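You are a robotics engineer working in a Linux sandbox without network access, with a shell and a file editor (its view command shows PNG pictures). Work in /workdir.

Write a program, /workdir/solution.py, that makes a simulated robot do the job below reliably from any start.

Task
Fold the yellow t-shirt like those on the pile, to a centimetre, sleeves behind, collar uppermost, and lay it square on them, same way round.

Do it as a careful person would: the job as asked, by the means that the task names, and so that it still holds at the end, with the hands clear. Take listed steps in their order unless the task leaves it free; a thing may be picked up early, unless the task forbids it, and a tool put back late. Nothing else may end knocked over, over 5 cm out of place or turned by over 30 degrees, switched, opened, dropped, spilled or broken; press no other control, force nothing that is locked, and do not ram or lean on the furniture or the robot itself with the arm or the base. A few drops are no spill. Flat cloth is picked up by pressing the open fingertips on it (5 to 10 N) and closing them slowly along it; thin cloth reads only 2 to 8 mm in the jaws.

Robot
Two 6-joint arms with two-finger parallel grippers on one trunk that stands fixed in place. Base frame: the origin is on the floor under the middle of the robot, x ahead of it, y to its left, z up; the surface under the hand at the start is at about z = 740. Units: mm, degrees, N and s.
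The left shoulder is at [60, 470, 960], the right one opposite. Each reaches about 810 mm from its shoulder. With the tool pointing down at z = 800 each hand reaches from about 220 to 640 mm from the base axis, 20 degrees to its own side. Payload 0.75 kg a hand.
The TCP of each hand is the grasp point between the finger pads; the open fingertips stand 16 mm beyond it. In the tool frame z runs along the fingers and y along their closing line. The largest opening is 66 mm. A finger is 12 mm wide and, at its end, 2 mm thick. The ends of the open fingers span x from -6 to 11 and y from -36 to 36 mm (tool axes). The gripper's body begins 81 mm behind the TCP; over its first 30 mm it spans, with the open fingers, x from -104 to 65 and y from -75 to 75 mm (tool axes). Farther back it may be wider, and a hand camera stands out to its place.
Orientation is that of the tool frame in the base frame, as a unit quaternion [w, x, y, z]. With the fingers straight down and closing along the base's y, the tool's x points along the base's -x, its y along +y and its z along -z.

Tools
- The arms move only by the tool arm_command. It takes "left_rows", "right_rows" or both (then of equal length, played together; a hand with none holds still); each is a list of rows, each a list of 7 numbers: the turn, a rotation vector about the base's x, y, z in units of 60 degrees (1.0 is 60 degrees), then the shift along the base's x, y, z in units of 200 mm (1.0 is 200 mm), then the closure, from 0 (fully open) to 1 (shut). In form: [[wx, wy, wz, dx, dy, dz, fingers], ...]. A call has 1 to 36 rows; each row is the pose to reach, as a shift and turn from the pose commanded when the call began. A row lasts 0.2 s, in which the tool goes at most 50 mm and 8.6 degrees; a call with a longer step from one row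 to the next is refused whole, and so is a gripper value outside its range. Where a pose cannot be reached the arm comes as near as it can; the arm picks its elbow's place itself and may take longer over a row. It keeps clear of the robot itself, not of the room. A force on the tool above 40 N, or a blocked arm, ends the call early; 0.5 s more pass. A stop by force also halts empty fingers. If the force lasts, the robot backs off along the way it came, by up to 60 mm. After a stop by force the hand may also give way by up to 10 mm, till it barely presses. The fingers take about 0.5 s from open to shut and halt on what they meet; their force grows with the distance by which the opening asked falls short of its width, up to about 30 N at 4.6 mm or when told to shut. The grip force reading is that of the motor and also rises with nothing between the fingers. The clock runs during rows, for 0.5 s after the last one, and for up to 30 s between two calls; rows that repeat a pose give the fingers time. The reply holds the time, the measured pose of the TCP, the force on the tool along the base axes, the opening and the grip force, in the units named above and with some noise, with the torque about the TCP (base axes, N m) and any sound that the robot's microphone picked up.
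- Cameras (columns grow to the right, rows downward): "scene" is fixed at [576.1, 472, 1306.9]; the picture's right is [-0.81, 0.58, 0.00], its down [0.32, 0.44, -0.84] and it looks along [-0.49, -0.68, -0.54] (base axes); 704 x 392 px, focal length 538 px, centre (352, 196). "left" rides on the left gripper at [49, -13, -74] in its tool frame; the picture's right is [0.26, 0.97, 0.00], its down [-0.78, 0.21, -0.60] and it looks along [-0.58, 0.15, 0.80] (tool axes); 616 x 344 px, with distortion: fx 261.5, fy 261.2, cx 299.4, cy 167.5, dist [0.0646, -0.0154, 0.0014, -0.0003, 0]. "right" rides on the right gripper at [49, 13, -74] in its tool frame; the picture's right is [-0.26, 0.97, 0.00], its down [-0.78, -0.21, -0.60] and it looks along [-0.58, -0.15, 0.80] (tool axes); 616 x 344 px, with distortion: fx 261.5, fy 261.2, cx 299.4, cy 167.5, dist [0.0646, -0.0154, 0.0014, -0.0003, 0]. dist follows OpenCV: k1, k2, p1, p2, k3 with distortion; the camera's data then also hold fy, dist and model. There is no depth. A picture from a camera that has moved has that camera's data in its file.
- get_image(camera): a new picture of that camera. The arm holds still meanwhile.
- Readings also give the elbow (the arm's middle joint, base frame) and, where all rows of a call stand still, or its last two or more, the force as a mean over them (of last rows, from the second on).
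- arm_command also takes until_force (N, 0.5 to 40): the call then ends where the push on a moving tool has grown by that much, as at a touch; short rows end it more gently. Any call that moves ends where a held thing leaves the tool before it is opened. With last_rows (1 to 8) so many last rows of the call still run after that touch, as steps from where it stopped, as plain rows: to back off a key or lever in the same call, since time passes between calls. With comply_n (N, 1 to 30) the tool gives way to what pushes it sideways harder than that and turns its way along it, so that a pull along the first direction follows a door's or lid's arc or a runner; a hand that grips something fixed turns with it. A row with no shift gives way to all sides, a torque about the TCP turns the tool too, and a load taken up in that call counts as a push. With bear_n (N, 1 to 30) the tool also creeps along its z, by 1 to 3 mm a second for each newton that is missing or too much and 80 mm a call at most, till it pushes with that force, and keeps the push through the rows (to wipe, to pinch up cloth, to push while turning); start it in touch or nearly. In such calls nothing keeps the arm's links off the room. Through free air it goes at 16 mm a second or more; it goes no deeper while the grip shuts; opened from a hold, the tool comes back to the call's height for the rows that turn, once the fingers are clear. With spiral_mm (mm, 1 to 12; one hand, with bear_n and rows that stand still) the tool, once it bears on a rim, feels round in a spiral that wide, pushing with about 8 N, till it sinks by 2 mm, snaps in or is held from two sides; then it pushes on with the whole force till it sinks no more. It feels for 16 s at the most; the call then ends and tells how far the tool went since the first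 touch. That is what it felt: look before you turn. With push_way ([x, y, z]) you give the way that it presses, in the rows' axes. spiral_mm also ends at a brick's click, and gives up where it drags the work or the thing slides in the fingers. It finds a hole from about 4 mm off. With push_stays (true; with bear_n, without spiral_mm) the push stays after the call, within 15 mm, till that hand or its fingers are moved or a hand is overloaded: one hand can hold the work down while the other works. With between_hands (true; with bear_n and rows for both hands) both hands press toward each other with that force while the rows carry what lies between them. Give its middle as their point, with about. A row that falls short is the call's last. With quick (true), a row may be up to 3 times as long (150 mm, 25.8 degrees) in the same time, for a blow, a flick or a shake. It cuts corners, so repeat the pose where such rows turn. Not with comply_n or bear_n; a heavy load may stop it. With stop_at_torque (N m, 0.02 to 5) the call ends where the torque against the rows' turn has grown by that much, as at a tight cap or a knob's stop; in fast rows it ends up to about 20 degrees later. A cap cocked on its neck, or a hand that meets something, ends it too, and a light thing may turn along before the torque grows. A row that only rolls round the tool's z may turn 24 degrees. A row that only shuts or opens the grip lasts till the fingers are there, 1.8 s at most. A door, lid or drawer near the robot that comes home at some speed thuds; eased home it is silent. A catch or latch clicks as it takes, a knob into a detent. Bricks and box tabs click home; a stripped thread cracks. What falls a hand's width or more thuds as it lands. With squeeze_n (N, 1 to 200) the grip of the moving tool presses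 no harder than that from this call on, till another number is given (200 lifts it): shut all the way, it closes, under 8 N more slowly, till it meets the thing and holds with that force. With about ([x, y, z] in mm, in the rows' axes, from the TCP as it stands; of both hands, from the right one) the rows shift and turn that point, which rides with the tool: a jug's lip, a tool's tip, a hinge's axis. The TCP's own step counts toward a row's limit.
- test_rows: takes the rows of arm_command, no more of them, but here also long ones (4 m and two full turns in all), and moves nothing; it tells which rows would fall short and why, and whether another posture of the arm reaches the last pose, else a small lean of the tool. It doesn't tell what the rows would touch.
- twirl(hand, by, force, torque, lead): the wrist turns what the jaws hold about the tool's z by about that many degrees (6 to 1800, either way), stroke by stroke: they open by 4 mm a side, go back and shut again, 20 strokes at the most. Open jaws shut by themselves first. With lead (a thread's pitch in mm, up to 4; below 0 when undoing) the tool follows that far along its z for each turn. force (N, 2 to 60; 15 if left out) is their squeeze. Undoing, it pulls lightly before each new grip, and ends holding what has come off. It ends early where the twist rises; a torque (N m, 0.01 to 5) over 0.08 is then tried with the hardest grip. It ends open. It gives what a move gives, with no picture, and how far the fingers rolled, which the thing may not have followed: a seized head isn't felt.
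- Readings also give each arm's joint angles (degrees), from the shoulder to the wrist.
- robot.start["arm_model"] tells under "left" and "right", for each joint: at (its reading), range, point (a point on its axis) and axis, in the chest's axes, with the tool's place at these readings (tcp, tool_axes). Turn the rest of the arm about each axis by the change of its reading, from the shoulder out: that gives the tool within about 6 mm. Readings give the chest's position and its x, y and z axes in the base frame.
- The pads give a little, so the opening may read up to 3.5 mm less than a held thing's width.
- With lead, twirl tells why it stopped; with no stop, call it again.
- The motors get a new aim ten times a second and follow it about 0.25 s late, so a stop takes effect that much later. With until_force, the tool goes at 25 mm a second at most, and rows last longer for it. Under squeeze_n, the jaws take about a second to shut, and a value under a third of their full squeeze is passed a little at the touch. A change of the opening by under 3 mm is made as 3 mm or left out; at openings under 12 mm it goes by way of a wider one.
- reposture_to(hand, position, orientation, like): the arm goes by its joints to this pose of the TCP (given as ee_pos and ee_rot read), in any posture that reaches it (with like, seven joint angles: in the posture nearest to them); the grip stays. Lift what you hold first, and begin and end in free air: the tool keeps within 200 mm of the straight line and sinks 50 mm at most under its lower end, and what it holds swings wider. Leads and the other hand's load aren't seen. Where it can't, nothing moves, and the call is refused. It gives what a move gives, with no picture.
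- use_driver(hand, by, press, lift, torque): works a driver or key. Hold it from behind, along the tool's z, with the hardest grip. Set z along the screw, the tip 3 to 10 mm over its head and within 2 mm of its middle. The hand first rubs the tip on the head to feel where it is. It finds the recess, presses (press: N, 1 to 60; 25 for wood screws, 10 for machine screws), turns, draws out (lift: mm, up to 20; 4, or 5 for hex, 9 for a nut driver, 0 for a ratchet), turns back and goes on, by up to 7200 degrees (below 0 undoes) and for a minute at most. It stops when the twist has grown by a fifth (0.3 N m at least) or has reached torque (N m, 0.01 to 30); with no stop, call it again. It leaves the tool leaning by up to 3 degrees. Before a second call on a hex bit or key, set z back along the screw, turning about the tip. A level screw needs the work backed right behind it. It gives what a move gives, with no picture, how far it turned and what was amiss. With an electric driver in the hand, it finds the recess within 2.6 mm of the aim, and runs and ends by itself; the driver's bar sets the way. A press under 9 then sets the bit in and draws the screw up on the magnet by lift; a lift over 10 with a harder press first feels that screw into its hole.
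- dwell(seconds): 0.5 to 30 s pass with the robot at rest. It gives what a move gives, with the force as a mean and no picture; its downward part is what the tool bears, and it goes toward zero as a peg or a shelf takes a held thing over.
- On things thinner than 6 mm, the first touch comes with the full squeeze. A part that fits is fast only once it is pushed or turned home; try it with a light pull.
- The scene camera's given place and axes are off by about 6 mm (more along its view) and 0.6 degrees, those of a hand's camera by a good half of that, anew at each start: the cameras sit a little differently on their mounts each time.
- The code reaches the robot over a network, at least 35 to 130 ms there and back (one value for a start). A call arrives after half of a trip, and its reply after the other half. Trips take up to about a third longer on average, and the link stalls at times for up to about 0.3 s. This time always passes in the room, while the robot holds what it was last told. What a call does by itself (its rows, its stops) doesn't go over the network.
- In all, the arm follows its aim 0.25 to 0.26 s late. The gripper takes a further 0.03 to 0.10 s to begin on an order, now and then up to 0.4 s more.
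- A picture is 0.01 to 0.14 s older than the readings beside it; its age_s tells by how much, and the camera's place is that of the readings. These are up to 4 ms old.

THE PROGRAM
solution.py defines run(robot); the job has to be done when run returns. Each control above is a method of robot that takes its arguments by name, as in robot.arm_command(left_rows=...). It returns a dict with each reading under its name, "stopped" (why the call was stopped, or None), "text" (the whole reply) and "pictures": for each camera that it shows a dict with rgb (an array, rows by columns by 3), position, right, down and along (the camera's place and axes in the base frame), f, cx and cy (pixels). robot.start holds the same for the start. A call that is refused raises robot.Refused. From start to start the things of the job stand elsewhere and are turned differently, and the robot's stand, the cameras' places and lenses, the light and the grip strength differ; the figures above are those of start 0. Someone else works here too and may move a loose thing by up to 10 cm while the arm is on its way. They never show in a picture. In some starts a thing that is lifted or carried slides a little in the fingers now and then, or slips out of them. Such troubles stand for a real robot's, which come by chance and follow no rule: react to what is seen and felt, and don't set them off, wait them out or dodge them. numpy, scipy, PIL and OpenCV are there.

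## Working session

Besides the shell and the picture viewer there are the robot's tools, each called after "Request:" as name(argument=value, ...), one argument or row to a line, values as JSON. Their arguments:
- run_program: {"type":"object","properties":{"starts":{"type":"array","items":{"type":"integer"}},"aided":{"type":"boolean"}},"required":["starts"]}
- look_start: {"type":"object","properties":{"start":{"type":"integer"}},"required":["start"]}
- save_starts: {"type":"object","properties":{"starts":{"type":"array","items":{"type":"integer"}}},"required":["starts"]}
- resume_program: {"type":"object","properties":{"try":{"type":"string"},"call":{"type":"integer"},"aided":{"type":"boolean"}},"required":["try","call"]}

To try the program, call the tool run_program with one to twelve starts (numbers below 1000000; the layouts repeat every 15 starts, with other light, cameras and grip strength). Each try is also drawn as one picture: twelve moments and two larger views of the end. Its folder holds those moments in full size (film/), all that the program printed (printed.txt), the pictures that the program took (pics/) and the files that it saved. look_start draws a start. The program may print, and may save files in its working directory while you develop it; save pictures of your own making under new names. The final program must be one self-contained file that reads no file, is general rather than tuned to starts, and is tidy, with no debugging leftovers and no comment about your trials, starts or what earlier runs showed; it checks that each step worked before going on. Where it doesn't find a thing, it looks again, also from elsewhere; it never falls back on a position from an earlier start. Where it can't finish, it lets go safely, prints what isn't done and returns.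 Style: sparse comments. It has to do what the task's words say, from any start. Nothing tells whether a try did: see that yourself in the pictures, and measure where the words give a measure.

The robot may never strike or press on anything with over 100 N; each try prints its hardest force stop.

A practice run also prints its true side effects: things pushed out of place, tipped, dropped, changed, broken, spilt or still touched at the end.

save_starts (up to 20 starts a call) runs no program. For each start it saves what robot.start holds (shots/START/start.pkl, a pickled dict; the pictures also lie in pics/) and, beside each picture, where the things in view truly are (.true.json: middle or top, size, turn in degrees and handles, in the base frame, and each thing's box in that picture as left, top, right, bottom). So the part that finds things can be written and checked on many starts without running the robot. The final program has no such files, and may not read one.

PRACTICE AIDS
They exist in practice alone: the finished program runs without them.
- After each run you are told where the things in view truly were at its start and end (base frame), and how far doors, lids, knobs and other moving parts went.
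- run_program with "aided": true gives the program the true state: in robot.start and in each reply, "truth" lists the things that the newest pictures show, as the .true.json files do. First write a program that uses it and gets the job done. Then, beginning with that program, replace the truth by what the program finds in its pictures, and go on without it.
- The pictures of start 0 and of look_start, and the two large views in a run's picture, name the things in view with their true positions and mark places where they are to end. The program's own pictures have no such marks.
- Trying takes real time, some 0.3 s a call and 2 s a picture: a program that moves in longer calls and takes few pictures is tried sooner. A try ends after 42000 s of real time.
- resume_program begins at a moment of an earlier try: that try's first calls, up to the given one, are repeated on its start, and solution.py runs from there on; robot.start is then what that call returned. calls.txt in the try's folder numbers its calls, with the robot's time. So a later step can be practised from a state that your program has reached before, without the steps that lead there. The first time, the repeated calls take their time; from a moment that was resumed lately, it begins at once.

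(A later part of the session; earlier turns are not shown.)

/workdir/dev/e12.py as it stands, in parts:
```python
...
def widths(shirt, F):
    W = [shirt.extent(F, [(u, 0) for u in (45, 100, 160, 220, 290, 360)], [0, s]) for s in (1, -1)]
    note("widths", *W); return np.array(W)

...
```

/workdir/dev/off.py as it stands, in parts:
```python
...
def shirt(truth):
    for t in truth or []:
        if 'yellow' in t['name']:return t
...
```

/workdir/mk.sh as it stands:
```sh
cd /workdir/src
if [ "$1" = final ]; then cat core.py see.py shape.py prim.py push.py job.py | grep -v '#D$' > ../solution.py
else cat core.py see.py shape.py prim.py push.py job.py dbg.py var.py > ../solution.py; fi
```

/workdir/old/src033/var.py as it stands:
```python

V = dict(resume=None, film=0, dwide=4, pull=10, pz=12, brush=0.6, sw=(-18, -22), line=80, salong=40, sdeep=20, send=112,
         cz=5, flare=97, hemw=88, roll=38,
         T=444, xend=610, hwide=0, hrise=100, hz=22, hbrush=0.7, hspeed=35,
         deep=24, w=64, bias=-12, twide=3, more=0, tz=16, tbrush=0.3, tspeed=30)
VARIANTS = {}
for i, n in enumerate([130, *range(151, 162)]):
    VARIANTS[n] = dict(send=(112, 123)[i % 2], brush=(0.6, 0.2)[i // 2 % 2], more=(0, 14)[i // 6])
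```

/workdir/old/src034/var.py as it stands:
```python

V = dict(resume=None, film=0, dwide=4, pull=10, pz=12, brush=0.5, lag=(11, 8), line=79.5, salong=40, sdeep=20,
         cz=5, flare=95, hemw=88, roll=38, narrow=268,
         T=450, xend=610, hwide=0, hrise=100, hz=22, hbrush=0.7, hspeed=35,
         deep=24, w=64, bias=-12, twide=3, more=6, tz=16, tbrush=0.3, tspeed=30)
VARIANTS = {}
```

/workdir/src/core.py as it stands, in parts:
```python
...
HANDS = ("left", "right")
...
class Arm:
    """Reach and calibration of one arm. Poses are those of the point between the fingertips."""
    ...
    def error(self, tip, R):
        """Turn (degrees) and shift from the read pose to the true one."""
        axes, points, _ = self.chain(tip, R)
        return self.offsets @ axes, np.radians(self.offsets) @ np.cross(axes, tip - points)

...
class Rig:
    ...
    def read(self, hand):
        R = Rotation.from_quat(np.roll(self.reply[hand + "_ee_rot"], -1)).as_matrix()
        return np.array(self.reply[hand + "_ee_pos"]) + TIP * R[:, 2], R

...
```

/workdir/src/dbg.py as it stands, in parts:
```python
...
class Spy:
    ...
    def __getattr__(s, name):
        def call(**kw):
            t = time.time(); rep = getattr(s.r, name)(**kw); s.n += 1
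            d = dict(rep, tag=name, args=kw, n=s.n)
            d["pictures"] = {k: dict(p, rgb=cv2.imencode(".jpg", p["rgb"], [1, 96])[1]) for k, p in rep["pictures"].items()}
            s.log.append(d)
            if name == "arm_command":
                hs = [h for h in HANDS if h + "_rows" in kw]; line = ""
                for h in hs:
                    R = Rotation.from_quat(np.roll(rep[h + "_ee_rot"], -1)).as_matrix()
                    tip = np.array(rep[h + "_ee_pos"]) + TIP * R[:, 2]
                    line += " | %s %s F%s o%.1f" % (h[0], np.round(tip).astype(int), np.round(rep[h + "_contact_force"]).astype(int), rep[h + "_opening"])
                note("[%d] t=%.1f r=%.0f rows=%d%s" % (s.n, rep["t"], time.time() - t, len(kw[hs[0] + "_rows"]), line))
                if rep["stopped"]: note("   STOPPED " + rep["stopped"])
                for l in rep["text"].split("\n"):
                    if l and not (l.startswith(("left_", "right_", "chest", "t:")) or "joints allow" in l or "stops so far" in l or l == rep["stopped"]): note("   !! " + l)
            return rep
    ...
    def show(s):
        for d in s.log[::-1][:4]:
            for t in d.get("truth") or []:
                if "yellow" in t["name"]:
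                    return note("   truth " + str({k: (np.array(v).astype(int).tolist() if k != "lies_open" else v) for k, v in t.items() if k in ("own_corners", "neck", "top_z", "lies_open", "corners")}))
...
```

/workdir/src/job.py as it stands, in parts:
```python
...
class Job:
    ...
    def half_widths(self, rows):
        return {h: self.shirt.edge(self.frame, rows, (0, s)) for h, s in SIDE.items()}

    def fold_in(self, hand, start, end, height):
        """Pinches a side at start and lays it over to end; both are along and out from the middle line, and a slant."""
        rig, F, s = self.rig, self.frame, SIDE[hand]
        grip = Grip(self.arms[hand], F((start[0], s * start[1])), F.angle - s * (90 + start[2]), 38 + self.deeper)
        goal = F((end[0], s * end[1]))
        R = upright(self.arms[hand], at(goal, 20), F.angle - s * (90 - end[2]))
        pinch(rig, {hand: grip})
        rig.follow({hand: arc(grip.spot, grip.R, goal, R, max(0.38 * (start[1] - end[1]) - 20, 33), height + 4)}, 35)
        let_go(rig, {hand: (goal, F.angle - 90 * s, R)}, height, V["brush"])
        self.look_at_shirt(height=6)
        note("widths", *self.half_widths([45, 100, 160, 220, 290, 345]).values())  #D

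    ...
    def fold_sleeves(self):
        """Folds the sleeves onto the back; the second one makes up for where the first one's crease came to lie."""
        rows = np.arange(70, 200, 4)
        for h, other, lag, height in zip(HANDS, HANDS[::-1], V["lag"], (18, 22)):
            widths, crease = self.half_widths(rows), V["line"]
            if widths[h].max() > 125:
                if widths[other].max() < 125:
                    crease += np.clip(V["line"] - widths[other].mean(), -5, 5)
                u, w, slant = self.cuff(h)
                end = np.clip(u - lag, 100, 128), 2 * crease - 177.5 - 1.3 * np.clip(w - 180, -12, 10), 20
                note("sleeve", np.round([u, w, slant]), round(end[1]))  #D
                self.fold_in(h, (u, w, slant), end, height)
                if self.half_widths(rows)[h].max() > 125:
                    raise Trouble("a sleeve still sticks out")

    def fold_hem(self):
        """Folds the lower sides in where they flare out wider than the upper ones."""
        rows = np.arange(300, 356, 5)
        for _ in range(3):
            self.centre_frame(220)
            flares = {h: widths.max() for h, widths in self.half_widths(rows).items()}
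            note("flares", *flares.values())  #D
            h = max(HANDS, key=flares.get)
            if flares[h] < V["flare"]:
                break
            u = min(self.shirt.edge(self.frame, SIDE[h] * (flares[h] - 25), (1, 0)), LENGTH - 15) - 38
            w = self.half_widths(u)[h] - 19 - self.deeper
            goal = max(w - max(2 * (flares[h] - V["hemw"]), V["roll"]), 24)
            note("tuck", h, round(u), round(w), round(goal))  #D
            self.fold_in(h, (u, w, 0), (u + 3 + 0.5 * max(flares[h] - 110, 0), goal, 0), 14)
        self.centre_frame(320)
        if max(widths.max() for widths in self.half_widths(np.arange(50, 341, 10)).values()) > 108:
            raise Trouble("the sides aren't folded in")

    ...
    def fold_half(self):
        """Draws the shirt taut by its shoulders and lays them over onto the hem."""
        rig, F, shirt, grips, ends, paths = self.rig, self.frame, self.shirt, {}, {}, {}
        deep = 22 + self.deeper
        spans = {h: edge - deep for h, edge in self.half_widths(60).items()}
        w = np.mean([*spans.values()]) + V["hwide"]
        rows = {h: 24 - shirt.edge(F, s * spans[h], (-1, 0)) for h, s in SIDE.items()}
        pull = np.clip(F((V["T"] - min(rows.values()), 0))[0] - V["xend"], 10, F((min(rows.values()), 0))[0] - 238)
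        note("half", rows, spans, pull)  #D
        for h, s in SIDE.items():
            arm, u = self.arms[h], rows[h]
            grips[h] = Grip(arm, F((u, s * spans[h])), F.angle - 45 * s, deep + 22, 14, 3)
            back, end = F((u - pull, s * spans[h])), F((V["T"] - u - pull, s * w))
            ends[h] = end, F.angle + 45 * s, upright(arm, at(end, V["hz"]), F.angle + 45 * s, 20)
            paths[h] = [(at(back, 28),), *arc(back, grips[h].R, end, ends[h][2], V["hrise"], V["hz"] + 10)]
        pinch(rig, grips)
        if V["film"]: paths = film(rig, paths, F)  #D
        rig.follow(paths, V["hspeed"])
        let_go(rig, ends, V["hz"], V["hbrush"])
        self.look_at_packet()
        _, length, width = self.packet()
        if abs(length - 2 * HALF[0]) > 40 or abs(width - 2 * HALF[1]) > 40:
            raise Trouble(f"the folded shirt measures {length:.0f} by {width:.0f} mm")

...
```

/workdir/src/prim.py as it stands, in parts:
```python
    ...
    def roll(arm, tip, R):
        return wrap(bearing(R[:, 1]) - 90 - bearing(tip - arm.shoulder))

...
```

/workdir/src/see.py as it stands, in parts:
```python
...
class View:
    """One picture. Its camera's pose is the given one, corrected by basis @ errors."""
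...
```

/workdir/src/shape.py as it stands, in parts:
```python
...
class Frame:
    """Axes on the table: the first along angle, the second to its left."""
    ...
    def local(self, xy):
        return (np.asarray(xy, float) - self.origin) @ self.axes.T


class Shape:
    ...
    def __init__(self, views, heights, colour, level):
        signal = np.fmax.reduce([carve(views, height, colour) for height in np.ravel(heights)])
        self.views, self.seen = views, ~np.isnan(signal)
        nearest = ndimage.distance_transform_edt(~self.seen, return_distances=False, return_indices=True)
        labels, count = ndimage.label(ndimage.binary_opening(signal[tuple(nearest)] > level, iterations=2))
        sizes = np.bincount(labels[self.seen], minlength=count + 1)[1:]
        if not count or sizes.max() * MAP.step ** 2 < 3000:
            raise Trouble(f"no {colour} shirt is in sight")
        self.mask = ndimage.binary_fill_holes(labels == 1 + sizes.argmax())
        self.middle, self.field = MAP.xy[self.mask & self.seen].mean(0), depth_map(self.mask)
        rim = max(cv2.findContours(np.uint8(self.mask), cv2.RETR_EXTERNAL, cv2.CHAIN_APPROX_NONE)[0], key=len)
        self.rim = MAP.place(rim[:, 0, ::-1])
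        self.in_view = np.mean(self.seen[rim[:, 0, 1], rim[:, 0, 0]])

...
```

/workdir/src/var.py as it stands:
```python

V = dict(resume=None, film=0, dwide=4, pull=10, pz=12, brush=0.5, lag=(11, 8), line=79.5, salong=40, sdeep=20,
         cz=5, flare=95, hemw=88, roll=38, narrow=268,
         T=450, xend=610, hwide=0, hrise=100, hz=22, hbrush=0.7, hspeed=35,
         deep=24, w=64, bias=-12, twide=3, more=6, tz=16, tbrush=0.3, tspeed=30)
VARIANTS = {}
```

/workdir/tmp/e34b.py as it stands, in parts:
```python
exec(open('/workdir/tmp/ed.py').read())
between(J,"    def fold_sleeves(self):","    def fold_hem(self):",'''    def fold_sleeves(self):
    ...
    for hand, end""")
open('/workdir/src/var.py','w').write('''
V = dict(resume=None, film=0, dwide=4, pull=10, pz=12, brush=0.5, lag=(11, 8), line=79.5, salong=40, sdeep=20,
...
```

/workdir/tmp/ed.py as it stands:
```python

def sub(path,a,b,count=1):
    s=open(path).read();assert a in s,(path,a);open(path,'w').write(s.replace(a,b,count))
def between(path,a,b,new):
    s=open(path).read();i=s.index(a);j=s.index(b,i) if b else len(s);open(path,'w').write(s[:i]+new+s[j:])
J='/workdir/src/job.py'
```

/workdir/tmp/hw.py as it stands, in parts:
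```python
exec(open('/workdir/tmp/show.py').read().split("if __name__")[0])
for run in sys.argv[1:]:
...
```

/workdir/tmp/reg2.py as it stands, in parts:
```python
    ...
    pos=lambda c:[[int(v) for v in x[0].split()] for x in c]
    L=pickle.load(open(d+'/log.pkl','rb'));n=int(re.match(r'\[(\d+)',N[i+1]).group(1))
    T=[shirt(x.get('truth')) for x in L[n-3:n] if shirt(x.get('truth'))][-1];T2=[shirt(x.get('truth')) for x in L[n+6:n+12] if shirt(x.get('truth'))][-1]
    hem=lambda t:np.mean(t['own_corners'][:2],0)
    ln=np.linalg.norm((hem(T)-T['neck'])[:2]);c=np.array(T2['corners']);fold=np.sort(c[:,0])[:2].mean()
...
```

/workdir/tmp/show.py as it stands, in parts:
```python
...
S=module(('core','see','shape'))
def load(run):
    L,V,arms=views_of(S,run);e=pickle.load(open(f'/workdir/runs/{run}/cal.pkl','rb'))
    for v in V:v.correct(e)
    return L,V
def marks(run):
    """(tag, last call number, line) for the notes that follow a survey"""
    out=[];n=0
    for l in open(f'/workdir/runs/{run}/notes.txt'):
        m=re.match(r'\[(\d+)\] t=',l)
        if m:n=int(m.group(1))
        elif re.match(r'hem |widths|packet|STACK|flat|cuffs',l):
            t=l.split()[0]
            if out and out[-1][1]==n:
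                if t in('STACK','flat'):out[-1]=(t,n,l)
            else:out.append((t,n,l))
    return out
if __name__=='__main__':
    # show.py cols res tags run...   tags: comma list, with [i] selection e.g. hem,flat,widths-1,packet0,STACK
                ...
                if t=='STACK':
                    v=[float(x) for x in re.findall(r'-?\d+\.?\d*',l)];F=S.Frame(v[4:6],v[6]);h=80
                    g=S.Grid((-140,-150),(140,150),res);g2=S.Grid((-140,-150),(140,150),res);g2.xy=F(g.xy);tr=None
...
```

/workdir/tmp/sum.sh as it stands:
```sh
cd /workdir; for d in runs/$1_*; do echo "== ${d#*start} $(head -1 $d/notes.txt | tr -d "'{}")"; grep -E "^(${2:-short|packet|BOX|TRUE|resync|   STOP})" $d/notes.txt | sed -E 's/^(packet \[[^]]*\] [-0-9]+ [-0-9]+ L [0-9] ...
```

View /workdir/tmp/a.png

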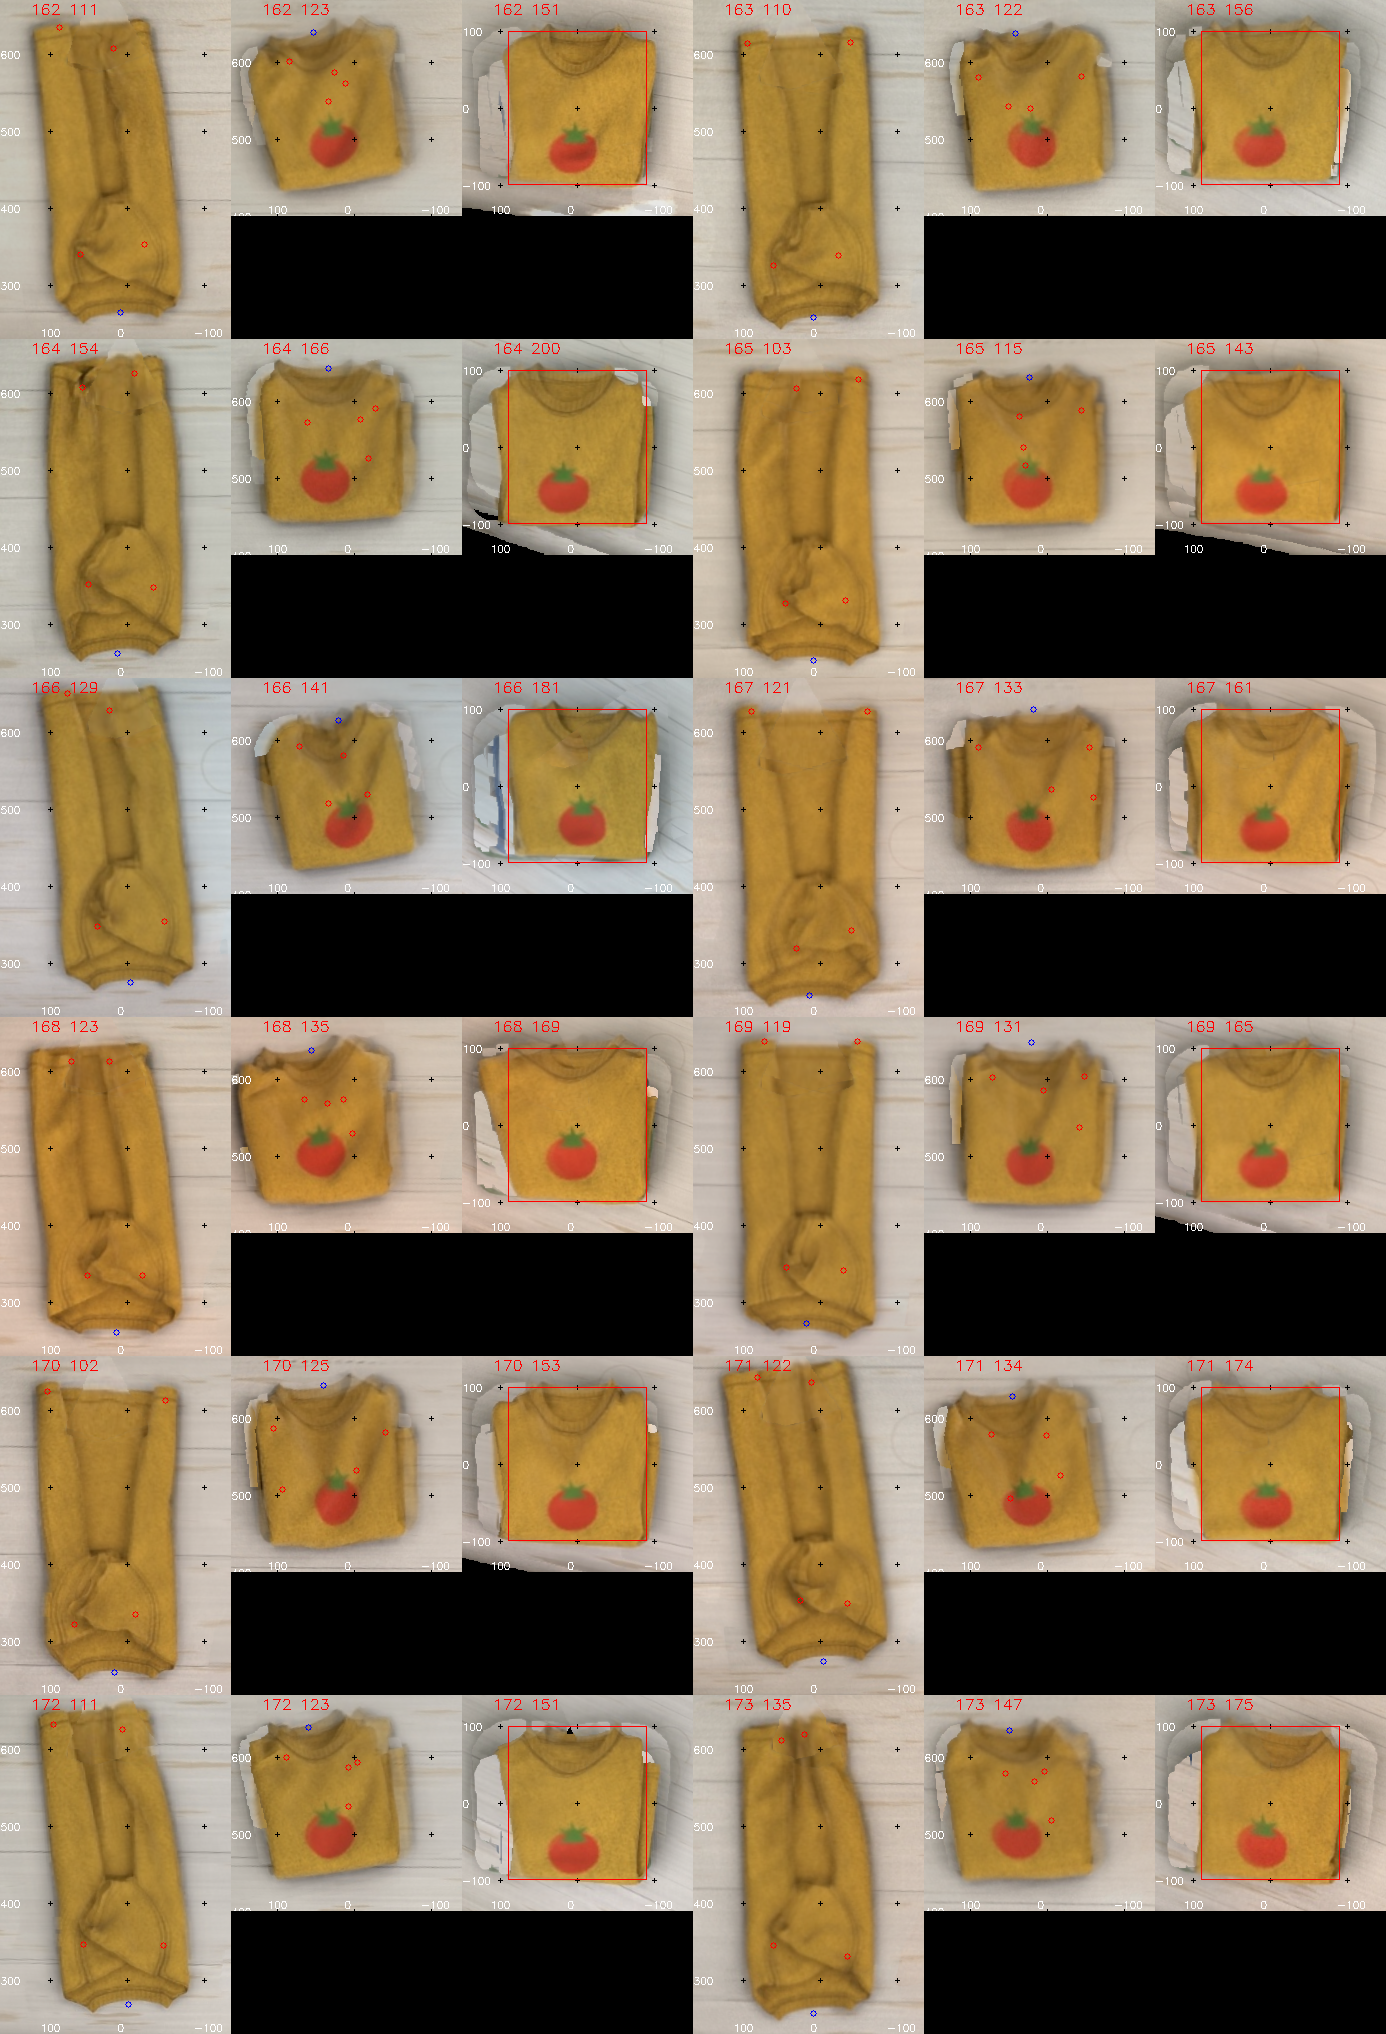

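```bash
cd /workdir; cat > tmp/sp.py <<'E'
exec(open('/workdir/tmp/show.py').read().split("if __name__")[0])
import glob
num=lambda l:[float(x) for x in re.findall(r'-?\d+\.?\d*',re.sub(r'float64','',l))]
for d in sorted(sum((glob.glob(f'runs/{r}_*') for r in sys.argv[1:]),[])):
    N=open(d+'/notes.txt').read().split('\n')
    k=[i for i,l in enumerate(N) if l.startswith('high')]
    if not k or not any(l.startswith('STACK') for l in N):continue
    i=k[-1];P=[l for l in N[:i] if l.startswith('packet')][-1];Q=[l for l in N[i:] if l.startswith('packet')][0]
    w=lambda l:(np.array(num(l)[-10:-5])+num(l)[-5:]).astype(int)
    L=pickle.load(open(d+'/log.pkl','rb'));e=pickle.load(open(d+'/cal.pkl','rb'));arms={h:S.Arm(h,L[0]) for h in S.HANDS}
    for h in arms:arms[h].offsets=e[S.View.ERRORS[h]][:6]
    def tip(x,h):
        R=S.Rotation.from_quat(np.roll(x[h+'_ee_rot'],-1)).as_matrix();t=np.array(x[h+'_ee_pos'])+16*R[:,2];return t+arms[h].error(t,R)[1]
    n=int(re.match(r'\[(\d+)',N[i+1]).group(1));C=[x for x in L[n:n+9] if x['tag']=='arm_command']
    sep=[int(np.linalg.norm(tip(x,'left')-tip(x,'right'))) for x in C[2:7]];o=[round(C[3][h+'_opening'],1) for h in S.HANDS]
    T=[l for l in N if l.startswith('TRUE')];tw=''
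    if T:c=np.array(num(T[0])[1:9]).reshape(4,2);c=c[c[:,0].argsort()];tw=int(np.ptp(c[:2,1])),int(np.ptp(c[2:,1]))
    t0=[shirt(x.get('truth')) for x in L[n-3:n] if shirt(x.get('truth'))];t0w=''
    if t0:c=np.array(t0[-1]['corners'])[:,:2];c=c[c[:,0].argsort()];t0w=int(np.linalg.norm(c[0]-c[1])),int(np.linalg.norm(c[2]-c[3]))
    print(d[5:8],d[14:],w(P),w(Q),'sep',sep,'o',o,'true',t0w,tw,'ang',round(num([l for l in N if l.startswith('STACK')][0])[6]))
E
python tmp/sp.py 033 034 | tr -d ','
```

```text
033 130 [163 163 161 130 157] [ 40  77 103 105   1] sep [125 132 129 142 475] o [6.5 8.0] true (166 140) (170 168) ang 21
033 151 [178 184 186 185 176] [188 180 185 187 181] sep [126 131 133 140 398] o [7.2 7.6] true (172 157) (170 174) ang 33
033 152 [185 189 189 193 175] [183 202 202 188 183] sep [125 130 134 139 381] o [5.9 7.2] true (181 167) (183 181) ang 16
033 153 [178 172 173 171 158] [183 167 166 176 167] sep [124 126 134 139 397] o [6.9 5.0] true (174 128) (171 153) ang 19
033 154 [173 171 174 173 173] [184 187 179 194 195] sep [124 129 136 138 401] o [7.2 6.7] true (170 161) (171 181) ang 20
033 155 [166 162 160 156 158] [171 167 163 163 162] sep [124 129 136 139 375] o [6.7 6.2] true (166 138) (170 143) ang 12
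033 157 [171 173 175 177 167] [173 172 173 178 179] sep [124 129 131 138 398] o [7.1 7.8] true (171 135) (167 158) ang 32
033 158 [158 156 156 156 155] [150 152 159 168 171] sep [125 131 135 139 474] o [6.7 6.7] true (150 145) (149 168) ang 20
033 159 [175 174 173 181 177] [181 182 184 190 208] sep [124 129 136 142 362] o [3.1 7.4] true (159 153) (161 192) ang -13
033 160 [150 152 156 158 154] [161 156 154 156 160] sep [125 128 133 133 398] o [7.1 4.1] true (147 149) (145 163) ang 31
033 161 [183 179 181 187 175] [179 181 190 199 196] sep [126 131 133 136 427] o [6.9 7.6] true (166 150) (171 167) ang 27
034 162 [167 169 172 173 172] [161 161 169 177 185] sep [125 129 135 143 380] o [7.1 6.4] true (160 161) (161 180) ang 10
034 163 [173 174 179 179 171] [174 173 173 180 188] sep [124 130 130 140 428] o [6.4 2.2] true (168 157) (170 197) ang 25
034 164 [180 177 178 180 171] [194 197 205 192 193] sep [123 129 133 139 399] o [5.6 6.4] true (167 145) (169 184) ang 20
034 165 [173 176 174 170 173] [187 195 200 190 195] sep [123 129 135 140 394] o [7.2 6.7] true (170 172) (172 195) ang 11
034 166 [151 147 159 169 167] [159 167 179 180 180] sep [126 132 130 135 395] o [2.9 3.4] true (160 150) (155 176) ang 31
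034 167 [178 181 189 187 187] [187 196 194 198 203] sep [127 129 134 140 477] o [7.0 7.8] true (169 145) (177 190) ang 19
034 168 [169 177 177 182 176] [184 181 190 205 194] sep [124 130 134 139 450] o [5.8 6.1] true (158 166) (165 192) ang 21
034 169 [179 181 182 181 183] [186 192 197 197 198] sep [125 128 137 136 395] o [7.0 6.8] true (173 166) (173 194) ang 16
034 170 [180 184 184 188 176] [198 207 215 215 191] sep [124 131 135 140 380] o [7.0 6.6] true (178 162) (183 189) ang 12
034 171 [178 177 178 179 176] [169 172 182 195 191] sep [122 128 131 139 458] o [5.9 7.0] true (170 162) (171 192) ang 24
034 172 [167 167 169 174 162] [168 170 179 188 190] sep [122 129 133 137 443] o [5.4 7.7] true (161 166) (156 172) ang 25
034 173 [172 172 176 179 168] [185 186 173 176 177] sep [125 129 135 138 472] o [7.6 5.3] true (167 158) (171 178) ang 21
```

```bash
cd /workdir; cat > tmp/lat.py <<'E'
exec(open('/workdir/tmp/show.py').read().split("if __name__")[0])
import glob
num=lambda l:[float(x) for x in re.findall(r'-?\d+\.?\d*',re.sub(r'float64','',l))]
A=[]
for d in sorted(sum((glob.glob(f'runs/{r}_*') for r in sys.argv[1:]),[])):
    N=open(d+'/notes.txt').read().split('\n')
    k=[i for i,l in enumerate(N) if l.startswith('half')]
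    if not k:continue
    i=k[0];f=max(j for j in range(i) if N[j].startswith('flat'));v=num(N[f]);F=S.Frame(v[:2],v[2])
    for l in N[f:i]:
        if l.startswith('centre'):v=num(l);last=v[2];F=S.Frame(F(v[:2]),F.angle+v[2])
    L=pickle.load(open(d+'/log.pkl','rb'));n=int(re.match(r'\[(\d+)',N[i+1]).group(1))
    T=[shirt(x.get('truth')) for x in L[n-3:n] if shirt(x.get('truth'))][-1];T2=[shirt(x.get('truth')) for x in L[n+6:n+12] if shirt(x.get('truth'))][-1]
    n0=F.local(T['neck'][:2]);loc=lambda p:F.local(np.array(p)[...,:2])-[0,n0[1]]
    c=loc(T2['corners']);c=c[np.lexsort((c[:,1],c[:,0]>280))];H=num(N[i])
    h0=np.sort(loc(T['own_corners'][:2])[:,1]);h1=np.sort(loc(T2['own_corners'][:2])[:,1])
    print(d[14:],'ang %.0f (%.0f)'%(F.angle,last),'spans',np.round(H[2:4]),'neck0 %.0f'%n0[1],'neck1 %.0f'%loc(T2['neck'])[1],'fold',c[:2,1].round(),'skew %.0f'%(c[1,0]-c[0,0]),'collar',c[2:,1].round(),'hem',h0.round(),h1.round())
E
python tmp/lat.py 033 034 | tr -d '.' | tr -s ' '; grep -B3 -A6 'half' runs/034_start168/notes.txt | grep -v truth | cut -c1-120 | tail -8; for s in 164 170 171; do grep -A5 '^tuck' runs/034_start$s/notes.txt | cut -c1-90 | grep -vE 'truth|rows=1[0-9] \| l.*\| r'; done
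```

```text
130 ang 0 (-2) spans [57 46] neck0 1 neck1 -7 fold [-78 88] skew 2 collar [-69 71] hem [-66 18] [-61 22]
151 ang 6 (0) spans [60 52] neck0 2 neck1 2 fold [-86 86] skew -4 collar [-70 87] hem [-22 68] [-30 68]
152 ang -0 (1) spans [58 69] neck0 -5 neck1 11 fold [-92 89] skew -10 collar [-79 88] hem [-67 44] [-78 40]
153 ang 10 (1) spans [51 56] neck0 1 neck1 22 fold [-83 91] skew -9 collar [-59 68] hem [-42 64] [-34 70]
154 ang 3 (-0) spans [58 62] neck0 1 neck1 8 fold [-81 89] skew -3 collar [-71 90] hem [-64 66] [-64 63]
155 ang 6 (1) spans [52 48] neck0 -3 neck1 18 fold [-85 81] skew -17 collar [-44 91] hem [-33 63] [-31 63]
157 ang 6 (1) spans [53 56] neck0 2 neck1 13 fold [-76 96] skew -6 collar [-55 80] hem [-37 68] [-20 76]
158 ang 4 (-0) spans [56 56] neck0 -0 neck1 16 fold [-67 84] skew -0 collar [-57 87] hem [-1 58] [-4 60]
159 ang 6 (2) spans [47 55] neck0 -1 neck1 14 fold [-80 79] skew -1 collar [-62 90] hem [-40 63] [-42 65]
160 ang 6 (0) spans [54 54] neck0 -0 neck1 4 fold [-74 74] skew -0 collar [-71 79] hem [-21 64] [-10 57]
161 ang 5 (2) spans [48 52] neck0 0 neck1 10 fold [-92 75] skew -4 collar [-68 82] hem [-29 66] [-53 60]
162 ang 5 (1) spans [56 60] neck0 -2 neck1 10 fold [-88 72] skew -15 collar [-77 83] hem [-22 45] [-12 45]
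163 ang 3 (0) spans [58 56] neck0 3 neck1 12 fold [-83 85] skew -15 collar [-70 87] hem [-66 67] [-69 63]
164 ang 2 (1) spans [54 62] neck0 1 neck1 6 fold [-77 90] skew 7 collar [-74 70] hem [-36 33] [-52 37]
165 ang 2 (-1) spans [58 64] neck0 -2 neck1 2 fold [-82 88] skew 3 collar [-83 89] hem [-70 11] [-63 17]
166 ang 6 (1) spans [62 61] neck0 1 neck1 -10 fold [-91 69] skew -9 collar [-73 77] hem [-8 45] [-12 44]
167 ang 1 (1) spans [56 66] neck0 -1 neck1 1 fold [-89 80] skew 4 collar [-70 75] hem [-78 72] [-72 73]
168 ang 5 (0) spans [56 66] neck0 -2 neck1 10 fold [-72 87] skew 3 collar [-69 97] hem [-21 28] [-27 24]
169 ang -0 (-0) spans [56 62] neck0 1 neck1 6 fold [-80 93] skew -2 collar [-68 98] hem [-63 57] [-64 55]
170 ang 2 (-0) spans [60 57] neck0 -0 neck1 10 fold [-88 90] skew -14 collar [-63 98] hem [-61 75] [-69 77]
171 ang 7 (1) spans [60 62] neck0 1 neck1 4 fold [-88 83] skew -2 collar [-77 85] hem [-30 38] [-33 38]
172 ang 8 (2) spans [59 58] neck0 2 neck1 9 fold [-79 83] skew -1 collar [-74 92] hem [-42 46] [-47 43]
173 ang 4 (1) spans [57 57] neck0 1 neck1 12 fold [-77 91] skew 2 collar [-62 96] hem [-16 15] [-29 21]
centre [0. 0.] 0.5
half {'left': np.float64(36.0), 'right': np.float64(30.5)} {'left': np.float64(56.0), 'right': np.float64(66.5)} 50.7119
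[126] t=256.8 r=13 rows=16 | l [266  97 881] F[ 0 -1  3] o44.4 | r [274 -74 868] F[-3 -6  1] o43.4
[127] t=258.0 r=3 rows=3 | l [267  96 797] F[ 2 -2  2] o44.4 | r [275 -69 788] F[1 2 2] o43.4
[128] t=259.5 r=21 rows=4 | l [268  93 746] F[ 1  1 10] o44.0 | r [276 -67 740] F[-1 -4 11] o43.2
[129] t=261.5 r=45 rows=7 | l [280  85 759] F[ 1 -1 -4] o3.1 | r [283 -56 751] F[ 1  2 -6] o3.2
[130] t=265.9 r=104 rows=18 | l [594 115 804] F[-12   7   1] o2.9 | r [602  -7 791] F[-9 -6  3] o3.1
[131] t=268.1 r=54 rows=8 | l [630 140 829] F[ 7 -3 -3] o26.7 | r [645 -26 816] F[ 1  0 -4] o26.7
tuck left 327 100 26
[123] t=246.3 r=2 rows=3 | l [579 133 787] F[ 3 -2  3] o38.1
[124] t=247.7 r=14 rows=4 | l [581 132 743] F[-5  4 10] o38.1
[125] t=249.7 r=34 rows=7 | l [576 119 747] F[ 12 -10  -4] o1.9
[126] t=251.8 r=38 rows=8 | l [586  46 764] F[-8  8  3] o1.9
--
tuck right 326 90 34
[135] t=266.6 r=3 rows=3 | r [ 583 -111  784] F[0 1 3] o37.6
[136] t=268.0 r=18 rows=4 | r [ 586 -106  744] F[-6 -6 11] o37.4
[137] t=270.0 r=51 rows=7 | r [581 -94 748] F[10  9 -5] o0.0
[138] t=272.4 r=33 rows=7 | l [ 328  375 1041] F[ 4 -2  1] o33.0 | r [575 -96 872] F[ 0  2
--
tuck right 332 79 41
[146] t=285.2 r=2 rows=3 | r [ 589 -104  786] F[ 0 -1  2] o41.8
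[147] t=286.6 r=13 rows=4 | r [ 594 -100  746] F[-7 -6 11] o41.6
[148] t=288.6 r=39 rows=7 | r [587 -85 749] F[10  8 -6] o1.9
[149] t=290.8 r=36 rows=8 | r [589 -48 762] F[-7 -7  2] o1.9
tuck right 326 76 38
[106] t=218.5 r=3 rows=3 | r [579 -56 793] F[1 2 2] o37.8
[107] t=219.9 r=23 rows=4 | r [581 -51 751] F[-6 -6 11] o37.4
[108] t=221.8 r=47 rows=7 | r [576 -39 753] F[ 8  9 -5] o0.0
[109] t=224.3 r=42 rows=7 | l [ 324  383 1043] F[ 0  0 -2] o32.8 | r [576 -45 879] F[ 1  0
tuck right 318 106 24
[103] t=214.7 r=3 rows=3 | r [ 592 -102  791] F[2 1 2] o38.1
[104] t=216.1 r=22 rows=4 | r [595 -98 747] F[-8 -7  9] o37.7
[105] t=218.1 r=52 rows=7 | r [589 -83 752] F[10 10 -5] o0.0
[106] t=220.3 r=47 rows=7 | l [ 327  381 1039] F[-1  0  0] o32.9 | r [585 -91 878] F[ 1  1
--
tuck right 320 98 24
[114] t=232.6 r=3 rows=3 | r [591 -98 791] F[2 1 2] o42.2
[115] t=234.0 r=19 rows=4 | r [594 -94 747] F[-7 -7 10] o42.2
[116] t=236.0 r=40 rows=7 | r [590 -77 754] F[11 11 -5] o1.9
[117] t=238.3 r=55 rows=8 | r [594  -1 766] F[-5 -7  5] o1.9
```

```bash
cd /workdir; for d in runs/034_*; do echo ${d#*start} $(grep -E '^(STACK|TRUE|BOX)' $d/notes.txt | sed -E 's/ own \[\[.*\]\] neck/ neck/; s/TRUE slab z 791 corners //; s/\.0//g; s/slab2.*//; s/^STACK (\[[^]]*\]).*/\1/' | tr -d ',.' | tr '\n' ' '); done | tr -s ' '; sh tmp/sum.sh 034 'short|hemwidth|resync|   STOP' | cut -c1-150 | sed 's/;widths.*//' | tr '\n' ' '
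```

```text
162 [ 1 -6] [[84 -99] [88 81] [-95 84] [-102 -77]] neck [97 -3] top 832 BOX u -104 104 w -99 89
163 [5 5] [[87 -97] [91 100] [-93 90] [-90 -80]] neck [105 11] top 837 BOX u -102 101 w -103 93
164 [-3 5] [[83 -82] [78 102] [-97 92] [-104 -77]] neck [96 14] top 830 BOX u -95 111 w -99 108
165 [1 4] [[85 -93] [70 102] [-99 88] [-99 -84]] neck [93 9] top 837 BOX u -94 107 w -95 105
166 [ 7 -8] [[102 -93] [89 83] [-93 68] [-93 -87]] neck [103 -6] top 838 BOX u -91 106 w -103 79
167 [-0 2] [[79 -86] [85 104] [-91 93] [-101 -84]] neck [97 3] top 835 BOX u -98 104 w -98 111
168 [3 5] [[101 -77] [80 115] [-90 81] [-97 -84]] neck [106 10] top 831 BOX u -98 109 w -98 109
169 [0 4] [[91 -89] [77 105] [-97 88] [-98 -85]] neck [101 8] top 835 BOX u -111 93 w -99 108
170 [-1 6] [[91 -85] [76 104] [-97 94] [-101 -89]] neck [98 3] top 836 BOX u -109 105 w -106 113
171 [ 0 -1] [[89 -95] [82 97] [-100 81] [-98 -90]] neck [98 6] top 832 BOX u -94 110 w -101 97
172 [-4 -6] [[86 -80] [75 92] [-96 78] [-106 -78]] neck [89 4] top 829 BOX u -103 99 w -108 86
173 [-1 -2] [[69 -100] [88 78] [-94 91] [-106 -80]] neck [94 -14] top 833 BOX u -102 103 w -102 95
== 162  short 5 [65. 57.];short 3 [ 3. -0.];hemwidth 278.5 == 163  short 5 [63. 61.];short 3 [19. 12.];short 1 [ 9. 11.];hemwidth 272 == 164  short 5 [91. 72.];short 3 [40. 19.];short 1 [2. 7.];hemwidth 278;hemwidth 279.5 == 165  short 5 [73. 63.];short 3 [13. -1.];hemwidth 272 == 166  short 5 [75. 73.];short 3 [8. 2.];hemwidth 270;hemwidth 280 == 167  short 5 [68. 67.];short 3 [17. 14.];short 1 [4. 9.];hemwidth 271 == 168  short 5 [64. 60.];short 3 [10.  2.];hemwidth 275.5 == 169  short 5 [92. 70.];short 3 [54. 21.];short 1 [12.  3.];hemwidth 268.5;hemwidth 275.5 == 170  short 5 [69. 66.];short 3 [21.  8.];short 1 [15.  6.];hemwidth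 272.5 == 171  short 5 [71. 64.];short 3 [3. 4.];hemwidth 281.5 == 172  short 5 [67. 60.];short 3 [ 1. -4.];hemwidth 279.5 == 173  short 5 [91. 67.];short 3 [ 0. 11.];hemwidth 278;hemwidth 280 
```

```bash
cd /workdir; cat > tmp/e35.py <<'E'
exec(open('/workdir/tmp/ed.py').read())
sub(J,'''        for h, other, lag, height in zip(HANDS, HANDS[::-1], V["lag"], (18, 22)):''','''        for h, other, lag, sleeve, height in zip(HANDS, HANDS[::-1], V["lag"], (174, 181), (18, 22)):''')
sub(J,'''np.clip(V["line"] - widths[other].mean(), -5, 5)''','''np.clip(V["line"] + 1.5 - widths[other].mean(), -5, 5)''')
sub(J,"2 * crease - 177.5 - 1.3","2 * crease - sleeve - 1.3")
sub(J,"w = self.half_widths(u)[h] - 19 - self.deeper","w = self.half_widths(u)[h] - 21 - self.deeper")
sub(J,"def fold_in(self, hand, start, end, height):","def fold_in(self, hand, start, end, gap, height):")
sub(J,"F.angle - s * (90 + start[2]), 38 + self.deeper)","F.angle - s * (90 + start[2]), gap + self.deeper)")
sub(J,"self.fold_in(h, (u, w, slant), end, height)","self.fold_in(h, (u, w, slant), end, 38, height)")
sub(J,"goal, 0), 14)","goal, 0), 41, 14)")
sub(J,'''F((V["T"] - u - pull, s * w))''','''F((V["T"] - u - pull, s * w - V["hside"]))''')
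open('/workdir/src/var.py','w').write('''
V = dict(resume=None, film=0, dwide=4, pull=10, pz=12, brush=0.5, lag=(8, 5), line=75.5, salong=40, sdeep=20,
         cz=5, flare=91, hemw=86, roll=36, narrow=268, hside=7,
         T=453, xend=610, hwide=0, hrise=100, hz=22, hbrush=0.7, hspeed=35,
         deep=24, w=64, bias=-12, twide=3, more=6, tz=16, tbrush=0.3, tspeed=30)
VARIANTS = {}
''')
E
python tmp/e35.py; sh mk.sh; python tmp/dry.py 1 | tail -2 | cut -c1-100; cp -r src old/src035
```

```text
Not done: it isn't within a centimetre of the others' size
 retur:r(551,-171,13) t=291
```

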